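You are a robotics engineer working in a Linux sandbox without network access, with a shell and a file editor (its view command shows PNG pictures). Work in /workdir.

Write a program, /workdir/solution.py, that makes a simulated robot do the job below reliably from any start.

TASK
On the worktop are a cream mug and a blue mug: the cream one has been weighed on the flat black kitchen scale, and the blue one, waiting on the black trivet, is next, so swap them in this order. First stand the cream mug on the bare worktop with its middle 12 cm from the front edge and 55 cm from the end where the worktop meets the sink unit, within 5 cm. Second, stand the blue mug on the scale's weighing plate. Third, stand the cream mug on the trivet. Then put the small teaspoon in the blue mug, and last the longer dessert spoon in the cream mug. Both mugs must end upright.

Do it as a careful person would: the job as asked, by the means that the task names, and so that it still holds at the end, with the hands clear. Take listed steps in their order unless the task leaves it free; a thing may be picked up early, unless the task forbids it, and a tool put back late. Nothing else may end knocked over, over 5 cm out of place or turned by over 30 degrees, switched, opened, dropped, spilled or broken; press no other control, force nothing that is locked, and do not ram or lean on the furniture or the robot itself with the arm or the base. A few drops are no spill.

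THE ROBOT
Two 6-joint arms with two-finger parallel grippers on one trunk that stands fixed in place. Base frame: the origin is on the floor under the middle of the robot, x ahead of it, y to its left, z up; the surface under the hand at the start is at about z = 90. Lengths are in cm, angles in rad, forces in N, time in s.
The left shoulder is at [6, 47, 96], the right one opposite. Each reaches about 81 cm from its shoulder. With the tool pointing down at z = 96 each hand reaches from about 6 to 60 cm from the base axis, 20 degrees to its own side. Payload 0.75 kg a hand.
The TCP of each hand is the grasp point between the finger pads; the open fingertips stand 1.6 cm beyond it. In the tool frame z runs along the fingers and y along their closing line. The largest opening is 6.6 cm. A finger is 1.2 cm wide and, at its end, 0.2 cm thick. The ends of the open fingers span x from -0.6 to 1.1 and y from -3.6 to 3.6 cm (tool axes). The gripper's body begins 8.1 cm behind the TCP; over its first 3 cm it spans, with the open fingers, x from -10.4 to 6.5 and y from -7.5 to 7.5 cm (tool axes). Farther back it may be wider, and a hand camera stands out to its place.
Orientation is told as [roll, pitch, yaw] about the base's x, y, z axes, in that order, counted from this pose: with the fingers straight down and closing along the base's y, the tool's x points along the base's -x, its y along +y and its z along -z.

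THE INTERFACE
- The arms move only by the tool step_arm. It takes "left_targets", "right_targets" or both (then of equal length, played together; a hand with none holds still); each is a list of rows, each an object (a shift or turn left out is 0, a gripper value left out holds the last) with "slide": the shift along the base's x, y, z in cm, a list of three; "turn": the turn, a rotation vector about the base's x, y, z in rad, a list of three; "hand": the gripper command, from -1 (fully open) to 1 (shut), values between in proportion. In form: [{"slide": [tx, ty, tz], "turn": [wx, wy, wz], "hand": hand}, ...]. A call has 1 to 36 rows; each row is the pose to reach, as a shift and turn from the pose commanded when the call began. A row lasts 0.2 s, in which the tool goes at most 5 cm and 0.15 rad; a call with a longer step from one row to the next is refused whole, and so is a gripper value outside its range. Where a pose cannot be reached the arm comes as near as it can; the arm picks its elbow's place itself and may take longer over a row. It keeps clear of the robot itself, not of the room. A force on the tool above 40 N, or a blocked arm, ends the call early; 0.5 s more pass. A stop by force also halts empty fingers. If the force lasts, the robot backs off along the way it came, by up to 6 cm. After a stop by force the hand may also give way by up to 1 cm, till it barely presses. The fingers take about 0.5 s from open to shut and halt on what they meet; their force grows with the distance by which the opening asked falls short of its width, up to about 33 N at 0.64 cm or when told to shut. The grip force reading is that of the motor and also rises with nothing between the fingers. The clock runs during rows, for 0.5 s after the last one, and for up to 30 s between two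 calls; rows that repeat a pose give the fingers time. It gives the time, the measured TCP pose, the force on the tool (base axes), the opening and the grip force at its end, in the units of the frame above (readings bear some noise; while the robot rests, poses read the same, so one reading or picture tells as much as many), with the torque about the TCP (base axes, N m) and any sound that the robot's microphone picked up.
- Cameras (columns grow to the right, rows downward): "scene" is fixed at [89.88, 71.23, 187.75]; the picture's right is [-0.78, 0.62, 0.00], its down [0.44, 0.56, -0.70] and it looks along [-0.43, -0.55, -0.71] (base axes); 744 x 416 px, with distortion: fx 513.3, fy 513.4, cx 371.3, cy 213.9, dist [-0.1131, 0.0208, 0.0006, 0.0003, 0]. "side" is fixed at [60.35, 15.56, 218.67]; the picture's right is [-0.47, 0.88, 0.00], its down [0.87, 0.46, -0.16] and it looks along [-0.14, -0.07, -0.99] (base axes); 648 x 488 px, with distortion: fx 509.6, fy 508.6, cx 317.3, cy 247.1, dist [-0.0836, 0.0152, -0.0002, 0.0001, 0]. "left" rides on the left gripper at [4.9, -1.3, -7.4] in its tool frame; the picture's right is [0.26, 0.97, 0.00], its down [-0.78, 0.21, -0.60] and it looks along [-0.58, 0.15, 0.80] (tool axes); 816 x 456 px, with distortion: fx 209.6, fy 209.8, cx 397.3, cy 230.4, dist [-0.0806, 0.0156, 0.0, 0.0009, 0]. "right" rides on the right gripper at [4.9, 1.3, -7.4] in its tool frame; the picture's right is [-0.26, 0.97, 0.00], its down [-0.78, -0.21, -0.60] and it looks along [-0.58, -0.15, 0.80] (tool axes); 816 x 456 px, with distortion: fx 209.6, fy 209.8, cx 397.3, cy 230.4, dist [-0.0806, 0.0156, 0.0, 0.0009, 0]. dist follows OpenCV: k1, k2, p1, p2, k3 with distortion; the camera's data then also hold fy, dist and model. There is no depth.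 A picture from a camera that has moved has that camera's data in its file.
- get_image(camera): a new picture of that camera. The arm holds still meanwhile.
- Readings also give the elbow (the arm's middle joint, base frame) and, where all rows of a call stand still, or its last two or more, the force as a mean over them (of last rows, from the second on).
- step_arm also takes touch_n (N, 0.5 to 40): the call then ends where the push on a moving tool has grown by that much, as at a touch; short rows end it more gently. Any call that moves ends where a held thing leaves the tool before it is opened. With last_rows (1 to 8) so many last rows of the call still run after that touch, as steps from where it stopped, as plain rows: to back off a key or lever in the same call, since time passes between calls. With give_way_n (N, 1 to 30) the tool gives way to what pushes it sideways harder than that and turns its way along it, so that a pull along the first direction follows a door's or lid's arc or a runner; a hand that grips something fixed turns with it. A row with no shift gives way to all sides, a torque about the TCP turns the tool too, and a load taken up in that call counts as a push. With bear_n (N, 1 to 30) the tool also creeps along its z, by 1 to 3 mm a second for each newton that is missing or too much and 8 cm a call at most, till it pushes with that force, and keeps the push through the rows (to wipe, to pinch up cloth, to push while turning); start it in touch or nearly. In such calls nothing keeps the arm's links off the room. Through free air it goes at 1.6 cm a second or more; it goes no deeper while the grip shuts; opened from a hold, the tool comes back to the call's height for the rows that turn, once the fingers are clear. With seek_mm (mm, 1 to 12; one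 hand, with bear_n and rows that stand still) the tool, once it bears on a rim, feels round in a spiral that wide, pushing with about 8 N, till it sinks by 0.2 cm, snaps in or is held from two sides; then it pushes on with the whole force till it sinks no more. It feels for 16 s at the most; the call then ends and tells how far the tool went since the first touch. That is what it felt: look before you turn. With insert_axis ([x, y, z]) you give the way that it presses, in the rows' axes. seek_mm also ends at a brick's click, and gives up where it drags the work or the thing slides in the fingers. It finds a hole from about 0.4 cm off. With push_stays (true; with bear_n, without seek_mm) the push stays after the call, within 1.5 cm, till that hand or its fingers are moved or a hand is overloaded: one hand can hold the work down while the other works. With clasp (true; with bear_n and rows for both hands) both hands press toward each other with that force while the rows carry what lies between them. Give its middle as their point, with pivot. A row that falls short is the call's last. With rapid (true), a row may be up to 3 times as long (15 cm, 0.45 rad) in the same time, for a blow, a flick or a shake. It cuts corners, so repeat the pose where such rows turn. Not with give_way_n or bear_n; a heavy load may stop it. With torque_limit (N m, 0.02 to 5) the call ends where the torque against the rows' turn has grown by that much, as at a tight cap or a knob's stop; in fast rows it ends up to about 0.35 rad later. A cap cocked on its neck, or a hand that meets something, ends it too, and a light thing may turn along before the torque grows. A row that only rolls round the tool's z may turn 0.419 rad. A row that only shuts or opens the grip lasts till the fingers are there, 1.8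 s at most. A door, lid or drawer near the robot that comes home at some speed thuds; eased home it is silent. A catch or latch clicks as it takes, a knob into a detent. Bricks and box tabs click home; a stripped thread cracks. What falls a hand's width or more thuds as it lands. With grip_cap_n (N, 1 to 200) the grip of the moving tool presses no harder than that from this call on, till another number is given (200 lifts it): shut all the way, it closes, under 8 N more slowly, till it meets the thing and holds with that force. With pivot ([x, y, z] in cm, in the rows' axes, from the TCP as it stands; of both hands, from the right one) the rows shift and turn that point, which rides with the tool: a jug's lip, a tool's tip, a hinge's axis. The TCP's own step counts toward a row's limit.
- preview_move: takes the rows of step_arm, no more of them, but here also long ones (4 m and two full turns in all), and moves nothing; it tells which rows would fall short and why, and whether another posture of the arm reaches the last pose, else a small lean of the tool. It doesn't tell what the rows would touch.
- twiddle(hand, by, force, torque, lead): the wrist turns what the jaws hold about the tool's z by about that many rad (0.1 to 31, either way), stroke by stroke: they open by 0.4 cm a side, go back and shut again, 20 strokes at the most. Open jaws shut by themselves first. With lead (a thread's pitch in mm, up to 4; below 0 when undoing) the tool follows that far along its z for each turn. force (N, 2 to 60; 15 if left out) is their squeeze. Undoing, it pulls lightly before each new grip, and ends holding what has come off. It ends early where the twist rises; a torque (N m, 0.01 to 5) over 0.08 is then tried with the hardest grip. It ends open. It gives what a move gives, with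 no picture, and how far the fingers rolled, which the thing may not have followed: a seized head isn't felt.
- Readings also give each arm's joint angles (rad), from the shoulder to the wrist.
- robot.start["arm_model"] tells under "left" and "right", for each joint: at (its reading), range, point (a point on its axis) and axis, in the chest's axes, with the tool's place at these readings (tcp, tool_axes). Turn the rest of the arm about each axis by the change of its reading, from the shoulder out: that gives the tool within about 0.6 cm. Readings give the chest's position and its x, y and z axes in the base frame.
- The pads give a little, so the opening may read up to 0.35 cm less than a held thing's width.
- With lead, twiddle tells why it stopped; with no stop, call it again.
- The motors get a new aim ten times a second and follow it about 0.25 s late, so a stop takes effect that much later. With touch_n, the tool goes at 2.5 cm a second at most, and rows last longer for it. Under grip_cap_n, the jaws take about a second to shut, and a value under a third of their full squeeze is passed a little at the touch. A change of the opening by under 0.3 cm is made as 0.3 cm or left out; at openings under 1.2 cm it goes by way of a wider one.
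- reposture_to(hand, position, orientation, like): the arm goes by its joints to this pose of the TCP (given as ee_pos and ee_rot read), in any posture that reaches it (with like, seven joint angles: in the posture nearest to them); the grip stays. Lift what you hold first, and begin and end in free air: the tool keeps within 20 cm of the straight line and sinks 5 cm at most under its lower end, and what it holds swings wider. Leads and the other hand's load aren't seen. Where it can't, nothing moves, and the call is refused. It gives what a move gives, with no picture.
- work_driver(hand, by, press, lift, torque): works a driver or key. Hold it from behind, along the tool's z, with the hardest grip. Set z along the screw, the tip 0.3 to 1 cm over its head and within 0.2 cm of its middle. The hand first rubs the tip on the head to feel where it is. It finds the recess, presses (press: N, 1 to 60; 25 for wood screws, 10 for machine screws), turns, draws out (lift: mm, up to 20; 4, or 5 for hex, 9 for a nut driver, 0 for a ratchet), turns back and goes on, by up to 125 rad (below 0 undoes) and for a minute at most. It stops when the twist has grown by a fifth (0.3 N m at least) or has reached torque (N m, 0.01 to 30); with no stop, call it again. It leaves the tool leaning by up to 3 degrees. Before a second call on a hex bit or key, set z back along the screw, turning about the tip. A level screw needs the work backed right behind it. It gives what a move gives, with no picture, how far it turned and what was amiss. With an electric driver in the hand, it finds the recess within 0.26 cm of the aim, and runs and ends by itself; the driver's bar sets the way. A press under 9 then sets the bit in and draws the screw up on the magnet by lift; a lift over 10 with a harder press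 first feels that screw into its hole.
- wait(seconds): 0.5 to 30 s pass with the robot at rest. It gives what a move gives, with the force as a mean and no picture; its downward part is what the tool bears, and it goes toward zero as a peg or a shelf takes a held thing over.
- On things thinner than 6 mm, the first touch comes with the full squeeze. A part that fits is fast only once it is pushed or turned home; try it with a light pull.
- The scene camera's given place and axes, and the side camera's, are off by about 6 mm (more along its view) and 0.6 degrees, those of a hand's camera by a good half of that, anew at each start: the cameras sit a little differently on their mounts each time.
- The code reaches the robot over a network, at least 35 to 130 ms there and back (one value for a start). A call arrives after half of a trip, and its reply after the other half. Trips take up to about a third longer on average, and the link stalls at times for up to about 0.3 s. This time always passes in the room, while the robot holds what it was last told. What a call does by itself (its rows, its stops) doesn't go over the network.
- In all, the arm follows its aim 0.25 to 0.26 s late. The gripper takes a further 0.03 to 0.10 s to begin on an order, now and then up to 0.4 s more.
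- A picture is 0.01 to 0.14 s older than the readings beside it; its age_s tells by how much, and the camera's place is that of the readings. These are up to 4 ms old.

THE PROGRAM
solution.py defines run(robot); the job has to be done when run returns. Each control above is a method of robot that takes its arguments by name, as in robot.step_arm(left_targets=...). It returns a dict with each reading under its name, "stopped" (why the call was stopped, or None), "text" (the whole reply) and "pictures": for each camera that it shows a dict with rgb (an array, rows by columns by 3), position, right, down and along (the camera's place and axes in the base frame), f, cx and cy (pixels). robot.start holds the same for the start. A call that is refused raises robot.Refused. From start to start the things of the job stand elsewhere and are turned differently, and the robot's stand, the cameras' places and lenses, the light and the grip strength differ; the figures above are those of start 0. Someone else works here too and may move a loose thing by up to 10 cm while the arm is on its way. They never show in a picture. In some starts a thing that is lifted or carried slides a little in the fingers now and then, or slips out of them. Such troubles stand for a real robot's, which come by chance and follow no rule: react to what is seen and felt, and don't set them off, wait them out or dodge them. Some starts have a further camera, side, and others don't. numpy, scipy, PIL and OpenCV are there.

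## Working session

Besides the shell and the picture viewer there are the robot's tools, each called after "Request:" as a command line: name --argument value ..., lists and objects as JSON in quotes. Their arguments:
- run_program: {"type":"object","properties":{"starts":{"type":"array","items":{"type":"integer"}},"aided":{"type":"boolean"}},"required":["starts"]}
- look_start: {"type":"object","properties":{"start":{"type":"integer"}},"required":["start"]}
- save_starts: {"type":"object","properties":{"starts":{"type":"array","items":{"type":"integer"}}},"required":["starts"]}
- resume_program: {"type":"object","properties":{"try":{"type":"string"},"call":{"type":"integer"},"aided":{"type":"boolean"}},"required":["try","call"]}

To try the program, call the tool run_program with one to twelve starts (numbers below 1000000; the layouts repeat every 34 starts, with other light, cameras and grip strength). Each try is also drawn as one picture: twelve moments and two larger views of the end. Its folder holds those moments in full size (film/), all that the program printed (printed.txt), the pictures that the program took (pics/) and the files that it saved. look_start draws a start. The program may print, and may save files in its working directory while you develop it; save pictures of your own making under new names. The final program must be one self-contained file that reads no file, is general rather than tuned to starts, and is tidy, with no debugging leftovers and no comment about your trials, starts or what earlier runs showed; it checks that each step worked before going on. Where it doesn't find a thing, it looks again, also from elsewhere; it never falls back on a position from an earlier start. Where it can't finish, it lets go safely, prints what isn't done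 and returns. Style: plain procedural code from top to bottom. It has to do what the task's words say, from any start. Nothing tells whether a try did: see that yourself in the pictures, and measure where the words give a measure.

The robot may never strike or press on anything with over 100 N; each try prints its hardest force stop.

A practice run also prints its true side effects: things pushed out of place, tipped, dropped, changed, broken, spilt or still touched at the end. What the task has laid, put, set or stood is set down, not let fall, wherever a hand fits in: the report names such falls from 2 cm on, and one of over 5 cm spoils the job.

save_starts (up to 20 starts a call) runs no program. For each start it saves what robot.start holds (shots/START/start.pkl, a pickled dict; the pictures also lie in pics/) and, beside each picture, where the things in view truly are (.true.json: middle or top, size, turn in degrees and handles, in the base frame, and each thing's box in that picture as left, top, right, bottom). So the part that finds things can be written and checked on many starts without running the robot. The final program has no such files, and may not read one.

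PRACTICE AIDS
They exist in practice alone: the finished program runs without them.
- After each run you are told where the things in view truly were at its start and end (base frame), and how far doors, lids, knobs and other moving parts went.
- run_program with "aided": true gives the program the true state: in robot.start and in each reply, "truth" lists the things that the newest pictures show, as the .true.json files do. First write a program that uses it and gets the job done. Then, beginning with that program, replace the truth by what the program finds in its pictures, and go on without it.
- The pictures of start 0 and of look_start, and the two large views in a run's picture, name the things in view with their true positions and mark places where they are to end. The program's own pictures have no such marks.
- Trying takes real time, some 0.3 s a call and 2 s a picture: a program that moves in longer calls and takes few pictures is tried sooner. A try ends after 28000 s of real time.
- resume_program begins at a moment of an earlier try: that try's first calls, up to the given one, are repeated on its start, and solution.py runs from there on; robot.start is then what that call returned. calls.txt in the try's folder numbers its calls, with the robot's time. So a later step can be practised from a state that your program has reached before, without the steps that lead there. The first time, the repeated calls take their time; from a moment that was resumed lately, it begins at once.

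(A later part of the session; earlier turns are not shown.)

```bash
cd /workdir; wc -l src/*.py; cat src/a_head.py; cat src/e_job.py
```

```text
   52 src/a_head.py
  227 src/b_geom.py
  340 src/c_arm.py
  387 src/d_see.py
  489 src/e_job.py
 1495 total
"""Swap two mugs between a kitchen scale and a trivet, then put a spoon in each.

The speckle of the worktop serves as a map: every hand picture is matched to it, which
gives the true pose of the hand and calibrates the arm. Things are found by fitting their
shapes to the pictures. Mugs are carried by a pinch on the rim, spoons by the handle's end.
Lengths are in cm and angles in rad, in the base frame.
"""
import re
from contextlib import suppress

import cv2
import numpy as np
from scipy.ndimage import maximum_filter1d
from scipy.optimize import least_squares
from scipy.spatial.transform import Rotation

HANDS = ("left", "right")
UP = np.array([0.0, 0.0, 1.0])
TOP = 90.0                          # height of the worktop
AREA = (14, 92, -70, 76)            # mapped part of its plane: x from, x to, y from, y to
CELL = 0.2                          # cell size of the speckle map

JOINTS = [0, 1, 3, 4, 5, 6]         # the readings that belong to real joints
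TOOL_DOWN = np.diag([-1.0, 1.0, -1.0])
FULL_OPENING = 6.6
FINGERTIP = 1.6                     # how far the fingers stand beyond the grasp point
FINGER_OUTLINE = np.array([[0.94, 4.32, -0.5], [0.52, 3.33, 1.6], [-0.45, 3.3, 1.6], [-0.82, 3.3, -0.5]])
FINGER = np.array([[[0.8, -0.15, 1.8], [-0.8, -0.15, 1.8], [-0.8, 0.5, 1.8], [0.8, 0.5, 1.8]],
                   [[2.9, -0.15, -8.5], [-3.8, -0.15, -8.5], [-3.8, 4.6, -8.5], [2.9, 4.6, -8.5]]])     # as a wedge
GRIPPER = np.array([[0, -3.5, -4.5, 2.0], [0, 3.5, -4.5, 2.0], [0, -5.5, -9.6, 2.4], [0, 5.5, -9.6, 2.4],
                    [4.9, 0, -8.3, 2.8], [-7.6, 0, -10.5, 3.2], [-11, 0, -13.5, 3.6], [-3, 0, -10, 2.6],
                    [0, 0, -15, 3.5], [0, 0, -20, 3.5], [0, 0, 0, 1.6]])       # as balls: x, y, z in the tool, radius
SAFE_HEIGHT = 114.0                 # at which a hand clears the mugs and the spoons in them

MUGS = ("cream mug", "blue mug")
MUG_RADIUS, MUG_WALL, MUG_HEIGHT, MUG_FLOOR, MUG_HANDLE = 3.9, 0.4, 9.5, 1.0, 7.7
MUG_MIDDLE = 0.9                    # from its axis toward its handle
STANDS = ("scale", "trivet")
STAND_HEIGHT = 1.8
CARRYING_HEIGHT = 94.2              # of a mug's foot
SCALE_BODY = np.array([[-12.8, -8.5], [9.2, 8.5]])             # corners, from the middle of its plate
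TRIVET_RADIUS = 9.0
SPOONS = {"dessert spoon": 18.9, "teaspoon": 14.0}             # their lengths
SPOON_GRIP = 11.8                   # from the tip of the bowl
HANDLE_WIDTH = 0.82                 # as the fingers read it there
PARKING = (12.0, 55.0)              # from the front edge and from the sink end


class Trouble(Exception):
    """A step cannot be done."""


# ---------------------------------------------------------------- keeping clear

def balls_at(position, rotation):
    return np.c_[GRIPPER[:, :3] @ rotation.T + position, GRIPPER[:, 3]]


def mug_balls(mug):
    body = mug["at"] + UP * MUG_HEIGHT / 2
    return np.array([[*body, MUG_RADIUS], [*(body + (MUG_HANDLE - 2) * level(mug["yaw"])), 2.0]])


def gap_to_mugs(world, balls, but=None):
    """The least distance from balls to the standing mugs and their handles."""
    gaps = []
    for name in set(MUGS) - {but}:
        for *middle, radius in mug_balls(world["things"][name]):
            beside = length(balls[:, :2] - middle[:2]) - radius
            above = balls[:, 2] - middle[2] - MUG_HEIGHT / 2
            gaps.append(np.where(above > 0, np.hypot(np.maximum(beside, 0), above), beside) - balls[:, 3])
    return np.min(gaps)


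def gap_to_stand(world, name, points):
    """Level distance from points to the scale or the trivet; negative over it."""
    stand = world["things"][name]
    local = ((points - stand["at"]) @ turn(UP * stand["yaw"]))[..., :2]
    if name == "trivet":
        return length(local) - TRIVET_RADIUS
    beyond = np.maximum(SCALE_BODY[0] - local, local - SCALE_BODY[1])
    return length(np.maximum(beyond, 0)) + np.minimum(beyond.max(-1), 0)


def free_worktop(world, name):
    """Places on a grid over the worktop, and how much bare room a mug would have round it at each."""
    things = world["things"]
    places = grid_of((world["edge"], world["edge"] + 42, world["end"] - 88, world["end"]), 0.5, TOP).reshape(-1, 3)
    gaps = [places[:, 0] - world["edge"], world["end"] - places[:, 1],
            gap_to_stand(world, "scale", places), gap_to_stand(world, "trivet", places)]
    gaps += [length((places - things[other]["at"])[:, :2]) - MUG_HANDLE - 2 for other in set(MUGS) - {name}]
    for spoon, size in SPOONS.items():
        for share in np.linspace(0.1, 1, 10) if spoon in things else ():
            part = things[spoon]["at"] + share * size * level(things[spoon]["yaw"])
            gaps.append(length((places - part)[:, :2]) - size * (0.1 if share < 0.35 else 0.035))
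    return places, np.min(gaps, axis=0) - MUG_RADIUS


def raised(arm, position, rotation, z):
    """The point at height z over a position, drawn back toward the shoulder as far as the reach demands."""
    for back in range(0, 40, 2):
        point = at_height(position - back * level(heading_to(arm, position)), max(z, position[2]))
        if posture(arm, point, rotation)[1] < 0.6:
            break
    return point


def travel(world, hand, position, rotation):
    """Move an empty hand to a pose, over the top of everything unless the way is short."""
    arm = world["arms"][hand]
    here, facing_now = pose(arm)
    if length((position - here)[:2]) > 5 or length(turn_of(rotation @ facing_now.T)) > 0.4:
        if here[2] < SAFE_HEIGHT - 1:
            move(world, hand, raised(arm, here, facing_now, SAFE_HEIGHT), facing_now)
        if position[2] < SAFE_HEIGHT - 1:
            move(world, hand, raised(arm, position, rotation, SAFE_HEIGHT), rotation)
    move(world, hand, position, rotation, within=0.5)


def rest(world, hand):
    """Take a hand out of the way, to its own side."""
    arm = world["arms"][hand]
    position = at_height(arm["shoulder"] + [25, 0, 0], SAFE_HEIGHT + 2)
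    if length(pose(arm)[0] - position) > 4:
        travel(world, hand, position, facing(arm, position, 0.0))


def other_hand(hand):
    return HANDS[1 - HANDS.index(hand)]


def nearer_first(world, point):
    return sorted(HANDS, key=lambda hand: reach_to(world["arms"][hand], point))


def aim_camera(world, hand, point, distance, tilt):
    """Stand a hand at the safe height, this far short of a point and facing it. Near the shoulder it tilts less."""
    arm = world["arms"][hand]
    wanted = reach_to(arm, point) - distance
    reach = np.clip(wanted, 18, 42 + 18 * np.sin(tilt))
    position = at_height(arm["shoulder"] + reach * level(heading_to(arm, point)), SAFE_HEIGHT)
    travel(world, hand, position, facing(arm, position, tilt - max(reach - wanted, 0) / 33))


def search(world, name, views):
    """Look for a thing in these views, else near where it was last, else all over the worktop."""
    lookouts = [at_height([world.get("edge", 26) + x, y], TOP)
                for x in (13, 6, 20, 28) for y in (-34, 34, -17, 17, 0, -51)]
    if name in world["things"]:
        last = world["things"][name]
        last = last["at"] + SPOONS.get(name, 0) / 2 * level(last["yaw"])
        lookouts = sorted([last, *lookouts], key=lambda lookout: length(lookout - last))
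    while not (views and locate(world, name, views)):
        if not lookouts:
            return False
        hand = nearer_first(world, lookouts[0])[0]
        rest(world, other_hand(hand))
        aim_camera(world, hand, lookouts.pop(0), 8 if name in SPOONS else 15, 0.25)
        views = [look(world, hand)] if name in SPOONS else look_round(world, hand)
    return True


def find(world, names, views):
    for name in names:
        if not search(world, name, views):
            raise Trouble(f"the {name} cannot be found")


def survey(world, views):
    """Find the worktop and the things on it, in the first views and from nearer by."""
    find(world, ["worktop"], views)
    for hand, y in zip(HANDS, (16, -26)):
        aim_camera(world, hand, at_height([world["edge"] + 10, y], TOP), 8, 0.2)
        views = [*views, look(world, hand)]
    find(world, MUGS, views)
    for stand, mug in zip(STANDS, MUGS):
        world["things"][stand] = dict(world["things"][mug], yaw=0.0)
    find(world, [*STANDS, *MUGS], views)
    find(world, SPOONS, views[::-1])


# ---------------------------------------------------------------- moving a mug

def rim_pinch(arm, foot, tilt, side):
    """Pose of a tool that leans by tilt and pinches the rim at one side of a mug standing on foot."""
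    depth = np.interp(tilt, [0.5, 0.8], [3.0, 2.1])
    near, far = -0.7 / np.cos(tilt), depth * np.sin(tilt) + 0.5 * np.cos(tilt)
    offset = (np.sqrt((MUG_RADIUS - MUG_WALL) ** 2 - (far - near) ** 2 / 4) + MUG_RADIUS) / 2
    heading = heading_to(arm, foot) + side * np.arcsin(offset / reach_to(arm, foot))
    along = level(heading) * np.sin(tilt) - UP * np.cos(tilt)
    position = (foot + UP * MUG_HEIGHT + side * offset * level(heading + np.pi / 2)
                - (far + near) / 2 * level(heading) + (depth - FINGERTIP) * along)
    return position, facing(arm, position, tilt)


def can_pinch(world, hand, name, foot, tilt, side):
    position, rotation = rim_pinch(world["arms"][hand], foot, tilt, side)
    return (can_reach(world["arms"][hand], position + 3 * UP, rotation)
            and gap_to_mugs(world, balls_at(position, rotation), name) > 0.5)


def can_take(world, hand, name, tilt, side):
    """Whether a mug can be pinched so where it stands, clear of its handle."""
    mug = world["things"][name]
    apart = wrap(heading_to(world["arms"][hand], mug["at"]) + side * np.pi / 2 - mug["yaw"])
    return abs(apart) > 1.1 and can_pinch(world, hand, name, mug["at"], tilt, side)


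def off_parking(world, name, feet):
    """How far the middle of a mug at these feet is from its place on the worktop."""
    middle = feet + MUG_MIDDLE * level(world["things"][name]["yaw"])
    return length(middle[..., :2] - [world["edge"] + PARKING[0], world["end"] - PARKING[1]])


def place_for(world, name, stand):
    """Where the foot of a mug is to go: the middle of a stand, or bare worktop as near the goal as there is room."""
    if stand:
        return world["things"][stand]["at"]
    places, room = free_worktop(world, name)
    distance = off_parking(world, name, places)
    best = np.argmax(np.minimum(room, 1.8) - 0.5 * distance - 10 * np.maximum(distance - 3.3, 0))
    if room[best] < 0.3:
        raise Trouble("the place on the worktop is not free")
    return places[best]


def plan_carry(world, name, stand):
    """Hand, tilt and side of the most upright pinch that reaches a mug and its place, and the shift from that place.

    A far place on a stand is taken a little toward the arm. If no arm reaches both, the shift leads to
    a bare spot from which the other arm can go on.
    """
    mug, goal = world["things"][name], place_for(world, name, stand)
    pinches = [(hand, tilt, side) for tilt in np.radians(np.arange(16, 56, 3)) for hand in nearer_first(world, goal)
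               for side in (1, -1) if can_take(world, hand, name, tilt, side)]
    for hand, tilt, side in pinches:
        for slack in (0, np.interp(tilt, [0.55, 0.85], [0, 3.4]) if stand else 0):
            shift = -slack * level(heading_to(world["arms"][hand], goal))
            if can_pinch(world, hand, name, goal + shift, tilt, side):
                return hand, tilt, side, shift
    places, room = free_worktop(world, name)
    places = places[room > 3]
    farthest = np.max([length(places[:, :2] - arm["shoulder"][:2]) for arm in world["arms"].values()], axis=0)
    for place in places[np.argsort(farthest + 0.3 * length(places - mug["at"]))[:200:20]]:
        for hand, tilt, side in pinches:
            if length(place - mug["at"]) > 5 and can_pinch(world, hand, name, place, tilt, side):
                return hand, tilt, side, place - goal
    raise Trouble(f"the {name} is out of reach")


def hover(arm, position):
    """A point from which the hand's camera sees the whole of the mug that it would pinch at position."""
    return position + 6 * UP - 4 * level(heading_to(arm, position))


def pinch_rim(world, hand, name, tilt, side):
    """Take hold of a mug, unless it turns out not to stand where it did. Tells whether it is held."""
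    arm, planned = world["arms"][hand], world["things"][name]
    position, rotation = rim_pinch(arm, planned["at"], tilt, side)
    set_opening(world, hand, FULL_OPENING)
    travel(world, hand, hover(arm, position), rotation)
    for height in (3, 0):
        if not (locate(world, name, [look(world, hand)]) or locate(world, name, look_round(world, hand))):
            return False
        mug = world["things"][name]
        if length(mug["at"] - planned["at"]) > 1.5 or abs(wrap(mug["yaw"] - planned["yaw"])) > 0.5:
            return False
        position, rotation = rim_pinch(arm, mug["at"], tilt, side)
        if height:
            move(world, hand, position + height * UP, rotation, 2, within=0.3)
    set_opening(world, hand, 3.2)
    move(world, hand, position, rotation, 1.5, free=False)
    if pose(arm)[0][2] < position[2] + 1.2:
        if length(pose(arm)[0] - position) > 0.35:
            move(world, hand, position, rotation, 1.5)
        grasp(world, hand)
        if holds(arm) and arm["opening"] > MUG_WALL / 2:
            return True
    else:
        mug["yaw"] = wrap(heading_to(arm, position) + side * np.pi / 2)      # a finger may have met the handle
    let_go(world, hand)
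    return False


def let_go(world, hand):
    """Open the fingers on a rim gently and lift them out of the mug."""
    arm = world["arms"][hand]
    position, rotation = pose(arm)
    ease(world, hand)
    set_opening(world, hand, 1.3, 1.8, 2.4, 3.2)
    arm["load"] = 0.0
    move(world, hand, position + 3.5 * UP, rotation, 1.5)
    set_opening(world, hand, FULL_OPENING)
    move(world, hand, hover(arm, position), rotation)


def put_back(world, hand):
    """Set down what a hand still holds where it was taken, and open the hand."""
    arm = world["arms"][hand]
    if holds(arm):
        position, rotation = arm["taken at"]
        travel(world, hand, position + 3 * UP, rotation)
        move(world, hand, position, rotation, 1.0, free=False)
        let_go(world, hand)
    set_opening(world, hand, FULL_OPENING)


def way_for_mug(world, name, start, goal):
    """Places for a carried mug's foot to pass: low, and round the other mug; over it only if there is no other way."""
    start, goal = at_height(start, CARRYING_HEIGHT), at_height(goal, CARRYING_HEIGHT)
    across = np.cross(UP, goal - start) / max(length(goal - start), 1)
    balls = mug_balls(dict(world["things"][name], at=np.zeros(3)))
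    needed = min(2.0, *(gap_to_mugs(world, balls + [*end, 0], name) - 0.5 for end in (start, goal)))
    for detour in (0, 3, -3, 6, -6, 10, -10, 14, -14):
        middle = (start + goal) / 2 + detour * across
        feet = np.r_[np.linspace(start, middle, 8), np.linspace(middle, goal, 8)]
        room = min(gap_to_mugs(world, balls + [*foot, 0], name) for foot in feet)
        if middle[0] > world["edge"] + 5 and room > needed:
            return [start, middle, goal] if detour else [start, goal]
    return [start + MUG_HEIGHT * UP, goal + MUG_HEIGHT * UP, goal]


def carry_mug(world, hand, name, stand, tilt, side, shift):
    """Carry the held mug to its place and set it down there. It ends early if the mug slips out."""
    arm, mug = world["arms"][hand], world["things"][name]
    arm["load"], here = 1.0, mug["at"]
    extra = pose(arm)[0][2] - rim_pinch(arm, here, tilt, side)[0][2]

    def bring(foot, speed, **options):
        position, rotation = rim_pinch(arm, foot + extra * UP, tilt, side)
        position = raised(arm, position, rotation, position[2])
        return not move(world, hand, position, rotation, speed, **options) and holds(arm)

    goal = place_for(world, name, stand) + shift
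    for _ in range(3):
        if not all(bring(foot, 2.0) for foot in way_for_mug(world, name, here, goal)):
            break
        here, yaw = goal, mug["yaw"] + heading_to(arm, goal) - heading_to(arm, mug["at"])
        world["things"][name] = {"at": at_height(here, CARRYING_HEIGHT), "yaw": yaw}
        if stand and locate(world, stand, look_round(world, hand)):
            goal = place_for(world, name, stand) + shift
        if length(goal - here) < 1 or length(here - mug["at"]) < 0.1:
            bring(here - 0.6 * UP, 1.0, free=False)
            break
        if not can_pinch(world, hand, name, goal, tilt, side):
            goal = mug["at"]
    world["things"][name] = dict(world["things"][name], at=here)
    let_go(world, hand)


def stands_right(world, name, stand, tolerance):
    foot = world["things"][name]["at"]
    if stand:
        return length(foot - world["things"][stand]["at"]) < tolerance
    return foot[2] < TOP + 0.5 and off_parking(world, name, foot) < tolerance


def stand_mug(world, name, stand, tolerance=4.2):
    """See to it that a mug stands on the scale or the trivet, or with no stand at its place on the worktop."""
    hands = []
    for _ in range(8):
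        find(world, [*STANDS, *MUGS], look_round(world, *hands))
        if stands_right(world, name, stand, tolerance):
            return
        hand, tilt, side, shift = plan_carry(world, name, stand)
        rest(world, other_hand(hand))
        if pinch_rim(world, hand, name, tilt, side):
            carry_mug(world, hand, name, stand, tilt, side, shift)
        hands = [hand]
    raise Trouble(f"the {name} does not get to its place")


# ---------------------------------------------------------------- moving a spoon

def handle_pinches(spoon):
    """Poses that pinch a lying spoon's handle with the bowl on the camera's side, the most upright first."""
    along, across = level(spoon["yaw"]), level(spoon["yaw"] + np.pi / 2)
    leans = [(a, b, twist) for a in (0, 0.2, -0.2, 0.4, -0.4) for b in (0, 0.18, -0.18, 0.35, -0.35)
             for twist in (0, 0.16, -0.16)]
    for a, b, twist in sorted(leans, key=lambda lean: np.abs(lean) @ [1, 2, 1]):
        z = unit(a * along + b * across - UP)
        y = unit(np.cross(z, -level(spoon["yaw"] + twist)))
        tips = spoon["at"] + SPOON_GRIP * along + UP * (0.4 * abs(a) + abs(b))
        yield tips - FINGERTIP * z, np.column_stack([np.cross(y, z), y, z])


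def spoon_in_tool(spoon, position, rotation):
    """Where the tip of the bowl is in the tool once the fingers have shut on the handle at this pose."""
    return (spoon["at"] + 0.7 * UP - position) @ rotation * [1, 0, 1]


def dip_poses(world, hand, mug, tip):
    """Rotation of a tool from which the held spoon hangs down, and its positions over and in a mug; or None."""
    arm, floor = world["arms"][hand], world["things"][mug]["at"] + MUG_FLOOR * UP
    upright = np.pi / 2 - np.arctan2(tip[2] - 0.9, tip[0])
    for tilt in upright + np.array([-0.15, 0, -0.3, 0.15, 0.3]):
        rotation = facing(arm, floor, tilt)
        inside = floor - rotation @ tip
        over = inside + (MUG_HEIGHT - MUG_FLOOR + 3.5) * UP
        if tilt < 1.9 and can_reach(arm, over, rotation) and gap_to_mugs(world, balls_at(inside, rotation), mug) > 0.5:
            return rotation, over, inside
    return None


def plan_spoon(world, name, mug):
    """A hand and a pinch that can both take a spoon and put it in the mug."""
    spoon = world["things"][name]
    for hand in nearer_first(world, spoon["at"]):
        for position, rotation in handle_pinches(spoon):
            if (gap_to_mugs(world, balls_at(position, rotation)) > 1.0
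                    and all(can_reach(world["arms"][hand], position + z * UP, rotation) for z in (0, 4))
                    and dip_poses(world, hand, mug, spoon_in_tool(spoon, position, rotation))):
                return hand, position, rotation
    raise Trouble(f"the {name} is out of reach")


def pinch_handle(world, hand, name, position, rotation):
    """Take hold of a spoon at this pose, unless it turns out not to lie where it did. Tells whether it is held."""
    arm, planned = world["arms"][hand], world["things"][name]
    rest(world, other_hand(hand))
    set_opening(world, hand, FULL_OPENING)
    travel(world, hand, position + rotation @ [5, 0, -11], rotation)
    if not locate(world, name, [look(world, hand)]):
        return False
    spoon = world["things"][name]
    shift = spoon["at"] - planned["at"] + SPOON_GRIP * (level(spoon["yaw"]) - level(planned["yaw"]))
    if length(shift) > 1.5 or abs(wrap(spoon["yaw"] - planned["yaw"])) > 0.2:
        return False
    set_opening(world, hand, 3.2)
    move(world, hand, position + shift + 1.5 * UP, rotation, 1.5, within=0.3)
    move(world, hand, position + shift - 0.25 * UP, rotation, 1.0, free=False)
    ease(world, hand, 0.25)
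    grasp(world, hand)
    if holds_handle(arm):
        arm["spoon"] = spoon_in_tool(spoon, *pose(arm))
        return True
    set_opening(world, hand, 3.2)
    move(world, hand, position + 4 * UP, rotation, 1.5)
    return False


def dip_spoon(world, hand, mug):
    """Carry the held spoon to the mug and stand it in there, or else lay it back. Tells whether it got there."""
    arm, watcher, things = world["arms"][hand], other_hand(hand), world["things"]
    position, rotation = pose(arm)

    def bring(*poses):
        return all(not move(world, hand, *goal, 2.5) and holds_handle(arm) for goal in poses)

    inboard = np.r_[max(position[0], world["edge"] + 11), position[1:]]
    going = bring((position + 3 * UP, rotation), (raised(arm, inboard, rotation, TOP + 15), rotation))
    for _ in range(4):
        poses, planned = dip_poses(world, hand, mug, arm["spoon"]), things[mug]["at"]
        if not going or not poses:
            break
        hanging, over, inside = poses
        near = over - 8 * level(heading_to(arm, over))
        aim_camera(world, watcher, planned, 24, 0.85)
        going = bring((near, facing(arm, near, 1.2)), (over, hanging))
        if going and locate(world, mug, look_round(world, watcher)) and length(things[mug]["at"] - planned) < 1.5:
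            shift = things[mug]["at"] - planned
            move(world, hand, over + shift, hanging, 1.5, within=0.3)
            move(world, hand, inside + shift, hanging, 1.5, free=False)
            locate(world, mug, [look(world, watcher)])
            if length(things[mug]["at"] - planned - shift) < 2.5:
                release_spoon(world, hand)
                return True
            going = bring((over + shift, hanging))
        rest(world, hand)
        find(world, [*STANDS, *MUGS], look_round(world, watcher))
    put_back(world, hand)
    return False


def release_spoon(world, hand):
    """Open the fingers slowly and draw them back."""
    position, rotation = pose(world["arms"][hand])
    set_opening(world, hand, 1.3, 2, 3, 4, 5, FULL_OPENING)
    move(world, hand, position - 10 * rotation[:, 2] + 3 * UP, rotation, 1.5)


def spoon_is_in(world, hand, mug):
    """Look into a mug, with one hand after the other if need be."""
    for looker in (hand, other_hand(hand)):
        rest(world, other_hand(looker))
        for distance in (14, 6):
            aim_camera(world, looker, world["things"][mug]["at"], distance, 0.6)
            view = look(world, looker)
            if locate(world, mug, [view]) and spoon_shows_in(world, mug, view):
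                return True
    return False


def put_spoon(world, name, mug):
    """See to it that a spoon stands in a mug."""
    hand, dipped = HANDS[0], False
    for _ in range(12):
        if not search(world, name, []):
            if dipped:
                print(f"The {name} was let go in the {mug} and lies nowhere else, but does not show there.")
            elif not spoon_is_in(world, hand, mug):
                raise Trouble(f"the {name} cannot be found")
            break
        hand, position, rotation = plan_spoon(world, name, mug)
        if pinch_handle(world, hand, name, position, rotation):
            dipped = dip_spoon(world, hand, mug)
            if dipped and spoon_is_in(world, hand, mug):
                break
    else:
        raise Trouble(f"the {name} does not get into the {mug}")
    del world["things"][name]


def check_mugs(world):
    """Put back a mug that has been moved off its stand since."""
    for hand in HANDS:
        rest(world, hand)
    stand_mug(world, "blue mug", "scale", 5.0)
    stand_mug(world, "cream mug", "trivet", 5.0)


def run(robot):
    world, views = set_up(robot)
    steps = [("finding the things", survey, views),
             ("standing the cream mug on the worktop", stand_mug, "cream mug", None),
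             ("standing the blue mug on the scale", stand_mug, "blue mug", "scale"),
             ("standing the cream mug on the trivet", stand_mug, "cream mug", "trivet"),
             ("putting the teaspoon in the blue mug", put_spoon, "teaspoon", "blue mug"),
             ("putting the dessert spoon in the cream mug", put_spoon, "dessert spoon", "cream mug"),
             ("checking that the mugs still stand right", check_mugs)]
    try:
        while steps:
            _, action, *arguments = steps[0]
            action(world, *arguments)
            steps.pop(0)
    except (Trouble, robot.Refused) as trouble:
        print(f"Not done, as {trouble}:", "; ".join(words for words, *_ in steps))
    for hand in HANDS:
        with suppress(Trouble, robot.Refused):
            put_back(world, hand)
            rest(world, hand)
```

```bash
cd /workdir; cat src/c_arm.py
```

```text
# ---------------------------------------------------------------- the arms

def new_arm(start, hand):
    """Model and state of an arm.

    errors holds six joint offsets and the turn and shift of the camera on its mount, then a shift of the map.
    grip is the true grasp point in the frame of the tool that carries the camera.
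    """
    model, chest = start["arm_model"][hand], np.array(start["chest position"], float)
    axes = np.array(model["axis"], float)[JOINTS]
    arm = {"at": np.array(model["at"])[JOINTS], "range": np.array(model["range"])[JOINTS],
           "axes": axes / length(axes)[:, None], "points": np.array(model["point"])[JOINTS] + chest,
           "tcp": np.array(model["tcp"]) + chest,
           "tool": Rotation.from_matrix(np.array(model["tool_axes"]).T).as_matrix(),
           "errors": np.zeros(15), "doubt": np.diag(np.repeat([0.012, 0.05, 0.006, 0.3, 0.3], 3) ** 2),
           "grip": np.zeros(3), "fingertips": [], "lag bias": np.zeros((2, 6)), "load": 0.0, "adrift": 0}
    arm["shoulder"] = arm["points"][1]
    take_reading(arm, start, hand)
    arm["command"] = arm["joints"] + lag_limits(arm, arm["joints"]).mean(0)
    camera = camera_of(start["pictures"][hand])
    position, rotation = chain(arm, arm["joints"])[:2]
    arm["mount"] = rotation.T @ (camera["position"] - position), camera["axes"] @ rotation
    return arm


def take_reading(arm, reply, hand):
    arm["joints"] = np.array(reply[hand + "_joint angles"], float)[JOINTS]
    arm["opening"] = reply[hand + "_width"]


def chain(arm, joints):
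    """Position and rotation of the tool, and axes and points of the joints, by the nominal model."""
    rotation, shift, axes, points = np.eye(3), np.zeros(3), [], []
    for axis, point, swing in zip(arm["axes"], arm["points"], turn(arm["axes"] * (joints - arm["at"])[:, None])):
        axes.append(rotation @ axis)
        points.append(rotation @ point + shift)
        shift, rotation = shift + rotation @ (point - swing @ point), rotation @ swing
    return rotation @ arm["tcp"] + shift, rotation @ arm["tool"], np.array(axes), np.array(points)


def true_chain(arm, joints, point):
    """As chain, but calibrated, and for a given point of the tool."""
    errors = arm["errors"]
    position, rotation, axes, points = chain(arm, joints + errors[:6])
    position = position + rotation @ errors[9:12] + errors[12:]
    rotation = rotation @ turn(errors[6:9])
    return position + rotation @ point, rotation, axes, points


def pose(arm):
    """True position of the grasp point and true rotation of the tool."""
    return true_chain(arm, arm["joints"], arm["grip"])[:2]


def solve(arm, position, rotation, joints):
    """Joint readings near the given ones that put the grasp point at this pose, and by how much they miss it.

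    A nearly straight wrist would have to whirl to swing sideways; there the forearm stays unrolled instead.
    """
    for _ in range(40):
        here, turned, axes, points = true_chain(arm, joints, arm["grip"])
        bent, sideways = np.clip(abs(joints[4]) / 0.3 - 0.6, 0, 1), np.cross(axes[4], axes[5])
        basis = 20 * np.array([axes[4], axes[5], np.copysign(bent, sideways @ axes[3]) * sideways])
        miss = np.r_[position - here, basis @ turn_of(rotation @ turned.T)]
        slope = np.vstack([np.cross(axes, here - points).T, basis @ axes.T])
        miss[5] -= 20 * (1 - bent) * joints[3]
        slope[5, 3] += 20 * (1 - bent)
        if length(miss) < 0.01:
            break
        change = np.linalg.solve(slope.T @ slope + np.diag([0.5, 0.5, 0.5, 8, 0.5, 8]), slope.T @ miss)
        joints = np.clip(joints + np.clip(change, -0.3, 0.3), *joint_limits(arm))
    return joints, max(length(miss[:3]), length(miss[3:]) / 4)


def joint_limits(arm):
    """Limits with a margin. The elbow keeps a bend, as friction reads as a large force on a stretched arm."""
    low, high = arm["range"][:, 0] + 0.02, arm["range"][:, 1] - 0.02
    low[2] = 0.8
    return low, high


def heading_to(arm, point):
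    return np.arctan2(point[1] - arm["shoulder"][1], point[0] - arm["shoulder"][0])


def reach_to(arm, point):
    return length(point[:2] - arm["shoulder"][:2])


def facing(arm, point, tilt, roll=0.0):
    """Rotation of a tool at this point whose fingers lean outward by tilt from straight down."""
    return turn(UP * heading_to(arm, point)) @ turn([0, -tilt, 0]) @ turn(UP * roll) @ TOOL_DOWN


def posture(arm, position, rotation):
    """Joint readings for a pose, with the elbow up and the forearm unrolled, and their miss."""
    heading = heading_to(arm, position)
    local = turn(-UP * heading) @ rotation
    tilt = np.arctan2(local[0, 2], -local[2, 2])
    roll = turn_of(turn([0, tilt, 0]) @ local @ TOOL_DOWN)[2]
    sign = np.sign(arm["axes"][:, 2])
    guess = np.array([heading * sign[0], 0.2, 1.3, 0, np.pi - 1.5 - tilt, roll * sign[5]])
    guess[3:] -= arm["errors"][3:6]
    return solve(arm, position, rotation, guess)


def can_reach(arm, position, rotation):
    return posture(arm, position, rotation)[1] < 0.15


def lag_limits(arm, joints):
    """How far each joint's command must lead it to move it backward (row 0) or forward (row 1).

    Friction holds the shoulder and the elbow back in proportion to the weight that they lift.
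    """
    position, _, _, points = chain(arm, joints)
    tool, elbow, wrist = (reach_to(arm, point) for point in (position, points[2], points[4]))
    elbow = np.copysign(elbow, joints[1] + 0.2)
    limits = np.array([[-1.5, -0.75 * (tool + wrist) / 2, -0.62 * ((tool + wrist) / 2 - elbow), -3, -5, -5],
                       [1.5, 2, 1, 3, 5, 5]])
    limits[:, [1, 2, 4]] -= arm["load"] * np.array([[0.25], [0.1]]) * [tool, tool - elbow, 3 * (tool - wrist)]
    return limits / 1000 + arm["lag bias"]


def path_to(arm, position, rotation, speed):
    """Joint readings, one set a row, on an easy way round the shoulder to a pose."""
    start, here = arm["joints"], pose(arm)[0]
    goal = posture(arm, position, rotation)[0]
    swing = turn_of(rotation @ pose(arm)[1].T)
    count = int(1.5 * max(length(position - here) / speed, np.abs(goal - start).max() / (0.06 * speed),
                          length(swing) / (0.035 * speed))) + 1
    first, last = (np.array([heading_to(arm, p), reach_to(arm, p), p[2]]) for p in (here, position))
    path = []
    for share in (1 - np.cos(np.linspace(0, np.pi, count + 1)[1:-1])) / 2:
        heading, reach, z = first + share * (last - first)
        between = start + share * (goal - start)
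        point = at_height(arm["shoulder"] + reach * level(heading), z)
        path.append(solve(arm, point, true_chain(arm, between, arm["grip"])[1], between)[0])
    return path + [goal]


def commands_for(arm, path):
    """Joint commands that make the soft joints follow a path."""
    commands, before = [], arm["joints"]
    lag = np.clip(arm["command"] - before, *(lag_limits(arm, before) + [[-0.006], [0.006]]))
    for joints in path:
        limits, change = lag_limits(arm, joints), joints - before
        moving = np.abs(change) > 0.002
        lag = np.where(moving, np.where(change > 0, limits[1], limits[0]), lag)
        before = np.where(moving, joints, before)
        commands.append(before + lag)
    return commands + commands[-1:]


def step(world, hand, rows):
    """Play rows on one arm and note the readings. Gives the reply."""
    reply, arm = world["robot"].step_arm(**{hand + "_targets": rows}), world["arms"][hand]
    for name in HANDS:
        take_reading(world["arms"][name], reply, name)
    if reply["stopped"]:
        arm["command"], arm["adrift"] = arm["joints"], 2
    return reply


def play(world, hand, commands):
    """Send joint commands as rows of an allowed length. Gives why the arm stopped early, or None."""
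    arm = world["arms"][hand]
    queue = [arm["command"]]
    for command in commands:
        (p0, r0), (p1, r1) = chain(arm, queue[-1])[:2], chain(arm, command)[:2]
        parts = int(max(length(p1 - p0) / 4.5, length(turn_of(r1 @ r0.T)) / 0.135)) + 1
        queue += list(np.linspace(queue[-1], command, parts + 1)[1:])
    for first in range(1, len(queue), 36):
        origin, base = chain(arm, arm["command"])[:2]
        part = queue[first:first + 36]
        arm["command"] = part[-1]
        reply = step(world, hand, [{"slide": (p - origin).tolist(), "turn": turn_of(r @ base.T).tolist()}
                                   for p, r, _, _ in (chain(arm, command) for command in part)])
        short = re.search(r"out of reach.*?row (\d+)", reply["text"])
        if short and not reply["stopped"]:
            arm["command"], arm["adrift"] = part[min(int(short[1]), len(part)) - 1], 1
        if short or reply["stopped"]:
            return reply["stopped"] or "fell short"
    return None


def follow(world, hand, path, free):
    """Run along a path. Gives why the arm stopped early, or None.

    Where a free move ends tells how the joints lag or, after a stop, what the robot takes to be commanded.
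    """
    arm = world["arms"][hand]
    approach = path[-1] - ([arm["joints"]] + path)[int(0.6 * len(path))]
    stopped = play(world, hand, commands_for(arm, path))
    if stopped or not free:
        return stopped
    if arm["adrift"]:
        arm["command"], arm["adrift"] = arm["command"] + arm["joints"] - path[-1], arm["adrift"] - 1
        return None
    surprise = np.clip(arm["command"] - arm["joints"] - lag_limits(arm, arm["joints"]), -0.015, 0.015)
    for joint in (0, 1, 2, 4):
        if abs(approach[joint]) > 0.002:
            side = int(approach[joint] > 0)
            arm["lag bias"][side, joint] += 0.7 * surprise[side, joint]
    return None


def move(world, hand, position, rotation, speed=3.5, within=None, free=True):
    """Bring the grasp point to a true pose; with within, correct till it is that near.

    free is False where the way may end against something. An arm that fell short of a row, or that friction
    has stopped far out, goes on more slowly. Gives why the arm stopped early, or None.
    """
    arm = world["arms"][hand]
    for _ in range(4):
        stopped = follow(world, hand, path_to(arm, position, rotation, speed), free)
        if stopped == "fell short" or stopped and "force" in stopped and arm["joints"][2] < 1.1 and speed > 0.6:
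            speed /= 2
        elif stopped or within is None or length(pose(arm)[0] - position) < within:
            break
    return stopped


def ease(world, hand, share=1.0):
    """Leave an arm where it is, but stop it from pushing on what it touches. With a small share it stays in touch."""
    arm = world["arms"][hand]
    limits = lag_limits(arm, arm["joints"])
    limits += share * ([0.6, 0.4] @ limits - limits)
    play(world, hand, [np.clip(arm["command"], *(arm["joints"] + limits))])


def set_opening(world, hand, *openings):
    """Take the fingers through these openings. If they are cut short, the arm eases its push and they go on."""
    for _ in range(4):
        reply = step(world, hand, [{"hand": 1 - 2 * opening / FULL_OPENING} for opening in openings])
        if not reply["stopped"] and world["arms"][hand]["opening"] > openings[-1] - 0.6:
            return
        ease(world, hand)
        openings = openings[-1:]
    raise Trouble(f"the fingers of the {hand} hand are stuck")


def grasp(world, hand):
    """Shut the fingers and note where."""
    set_opening(world, hand, 0)
    world["arms"][hand]["taken at"] = pose(world["arms"][hand])


def holds(arm):
    """Whether the fingers are shut on something as thin as a rim or a handle."""
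    return 0.08 < arm["opening"] < 1.8


def holds_handle(arm):
    """Whether they hold a spoon's handle squarely by its edges. One that is rolled may flip over on the way."""
    return abs(arm["opening"] - HANDLE_WIDTH) < 0.12


# ---------------------------------------------------------------- taking pictures

def hand_view(world, hand, picture):
    """A hand camera's picture with its true pose. A match with the map also improves the arm's calibration."""
    arm = world["arms"][hand]
    position, rotation, axes, points = true_chain(arm, arm["joints"], arm["mount"][0])
    expected = dict(camera_of(picture), position=position, axes=arm["mount"][1] @ rotation.T, hand=hand)
    camera = (register(expected, world["map"], (1.6, 0.8)) if arm.get("calibrated") else None) \
        or register(expected, world["map"], (6, 1.6, 0.8))
    if camera is not None:
        lever = position - true_chain(arm, arm["joints"], np.zeros(3))[0]
        slope = np.block([[axes.T, rotation, np.zeros((3, 6))],
                          [np.cross(axes, position - points).T, np.cross(rotation.T, lever).T, rotation, np.eye(3)]])
        surprise = np.r_[turn_of(camera["axes"].T @ expected["axes"]), camera["position"] - position]
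        doubt = arm["doubt"] + np.diag(np.repeat([0.001, 0.003, 0.002, 0.01, 0.05], 3) ** 2)
        noise = camera["doubt"] + np.diag(np.repeat([0.001, 0.03], 3) ** 2)
        gain = doubt @ slope.T @ np.linalg.inv(slope @ doubt @ slope.T + noise)
        arm["errors"], arm["doubt"] = arm["errors"] + gain @ surprise, doubt - gain @ slope @ doubt
        arm["calibrated"] = True
        position, rotation = true_chain(arm, arm["joints"], arm["mount"][0])[:2]
    camera = dict(expected, position=position, axes=arm["mount"][1] @ rotation.T, matched=camera is not None)
    if arm["opening"] > FULL_OPENING - 0.1 and len(arm["fingertips"]) < 7:
        find_fingertips(arm, camera)
    return camera


def find_fingertips(arm, camera):
    """Fit the outline of the open fingers, to learn where they are from the camera."""
    origin, rotation = true_chain(arm, arm["joints"], np.zeros(3))[:2]
    image = blur(np.log(gray_of(camera) + 8), 0.8)

    def contrast(shifts):
        total = 0
        for side in (-1, 1):
            corners = project(camera, (FINGER_OUTLINE * [1, side, 1] + shifts[:, None]) @ rotation.T + origin)
            runs = np.diff(corners, axis=1)[:, :, None]
            outward = side * runs[..., ::-1] * [-1, 1] / length(runs)[..., None]
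            edge = corners[:, :-1, None] + runs * np.linspace(0.08, 0.92, 10)[:, None]
            total = total + np.tanh(sample(image, edge + outward) - sample(image, edge - outward)).mean((1, 2))
        return total / 2

    shift, score = climb(contrast, [0.33, 0, 0.1], [0.35] * 3, 8, 500)
    if score > 0.3:
        arm["fingertips"].append(np.r_[shift, score])
        fits = np.array(arm["fingertips"])
        arm["grip"] = np.median(fits[fits[:, 3] > 0.85 * fits[:, 3].max(), :3], axis=0)


def look(world, name):
    """A new picture of a camera, with its true pose."""
    picture = world["robot"].get_image(camera=name)["pictures"][name]
    if name in HANDS:
        return prepared(world, hand_view(world, name, picture))
    return prepared(world, dict(world["fixed"][name], rgb=camera_of(picture)["rgb"]))


def look_round(world, *hands):
    """New pictures of these hands' cameras and of the fixed ones."""
    return [look(world, name) for name in (*hands, *world["fixed"])]


def speckle_map(cameras):
    patterns = np.array([speckle(camera, AREA) for camera in cameras])
    return (patterns.sum(0) / np.sqrt(np.maximum((patterns != 0).sum(0), 1) ** 1.75)).astype(np.float32)


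def set_up(robot):
    """Calibrate the cameras and the arms from the first pictures. Gives the world and those views."""
    start = robot.start
    pictures = dict(start["pictures"])
    for name in ("scene", *HANDS):
        if name not in pictures:
            pictures[name] = robot.get_image(camera=name)["pictures"][name]
    given = {name: camera_of(picture) for name, picture in pictures.items()}
    cameras = adjust_together(given, {hand: np.array(start[hand + "_ee_pos"]) for hand in HANDS})
    world = {"robot": robot, "fixed": {name: camera for name, camera in cameras.items() if name not in HANDS},
             "arms": {hand: new_arm(dict(start, pictures=pictures), hand) for hand in HANDS}, "things": {}}
    world["map"] = speckle_map(world["fixed"].values())
    views = [*world["fixed"].values(), *(hand_view(world, hand, pictures[hand]) for hand in HANDS)]
    return world, [prepared(world, view) for view in views]
```

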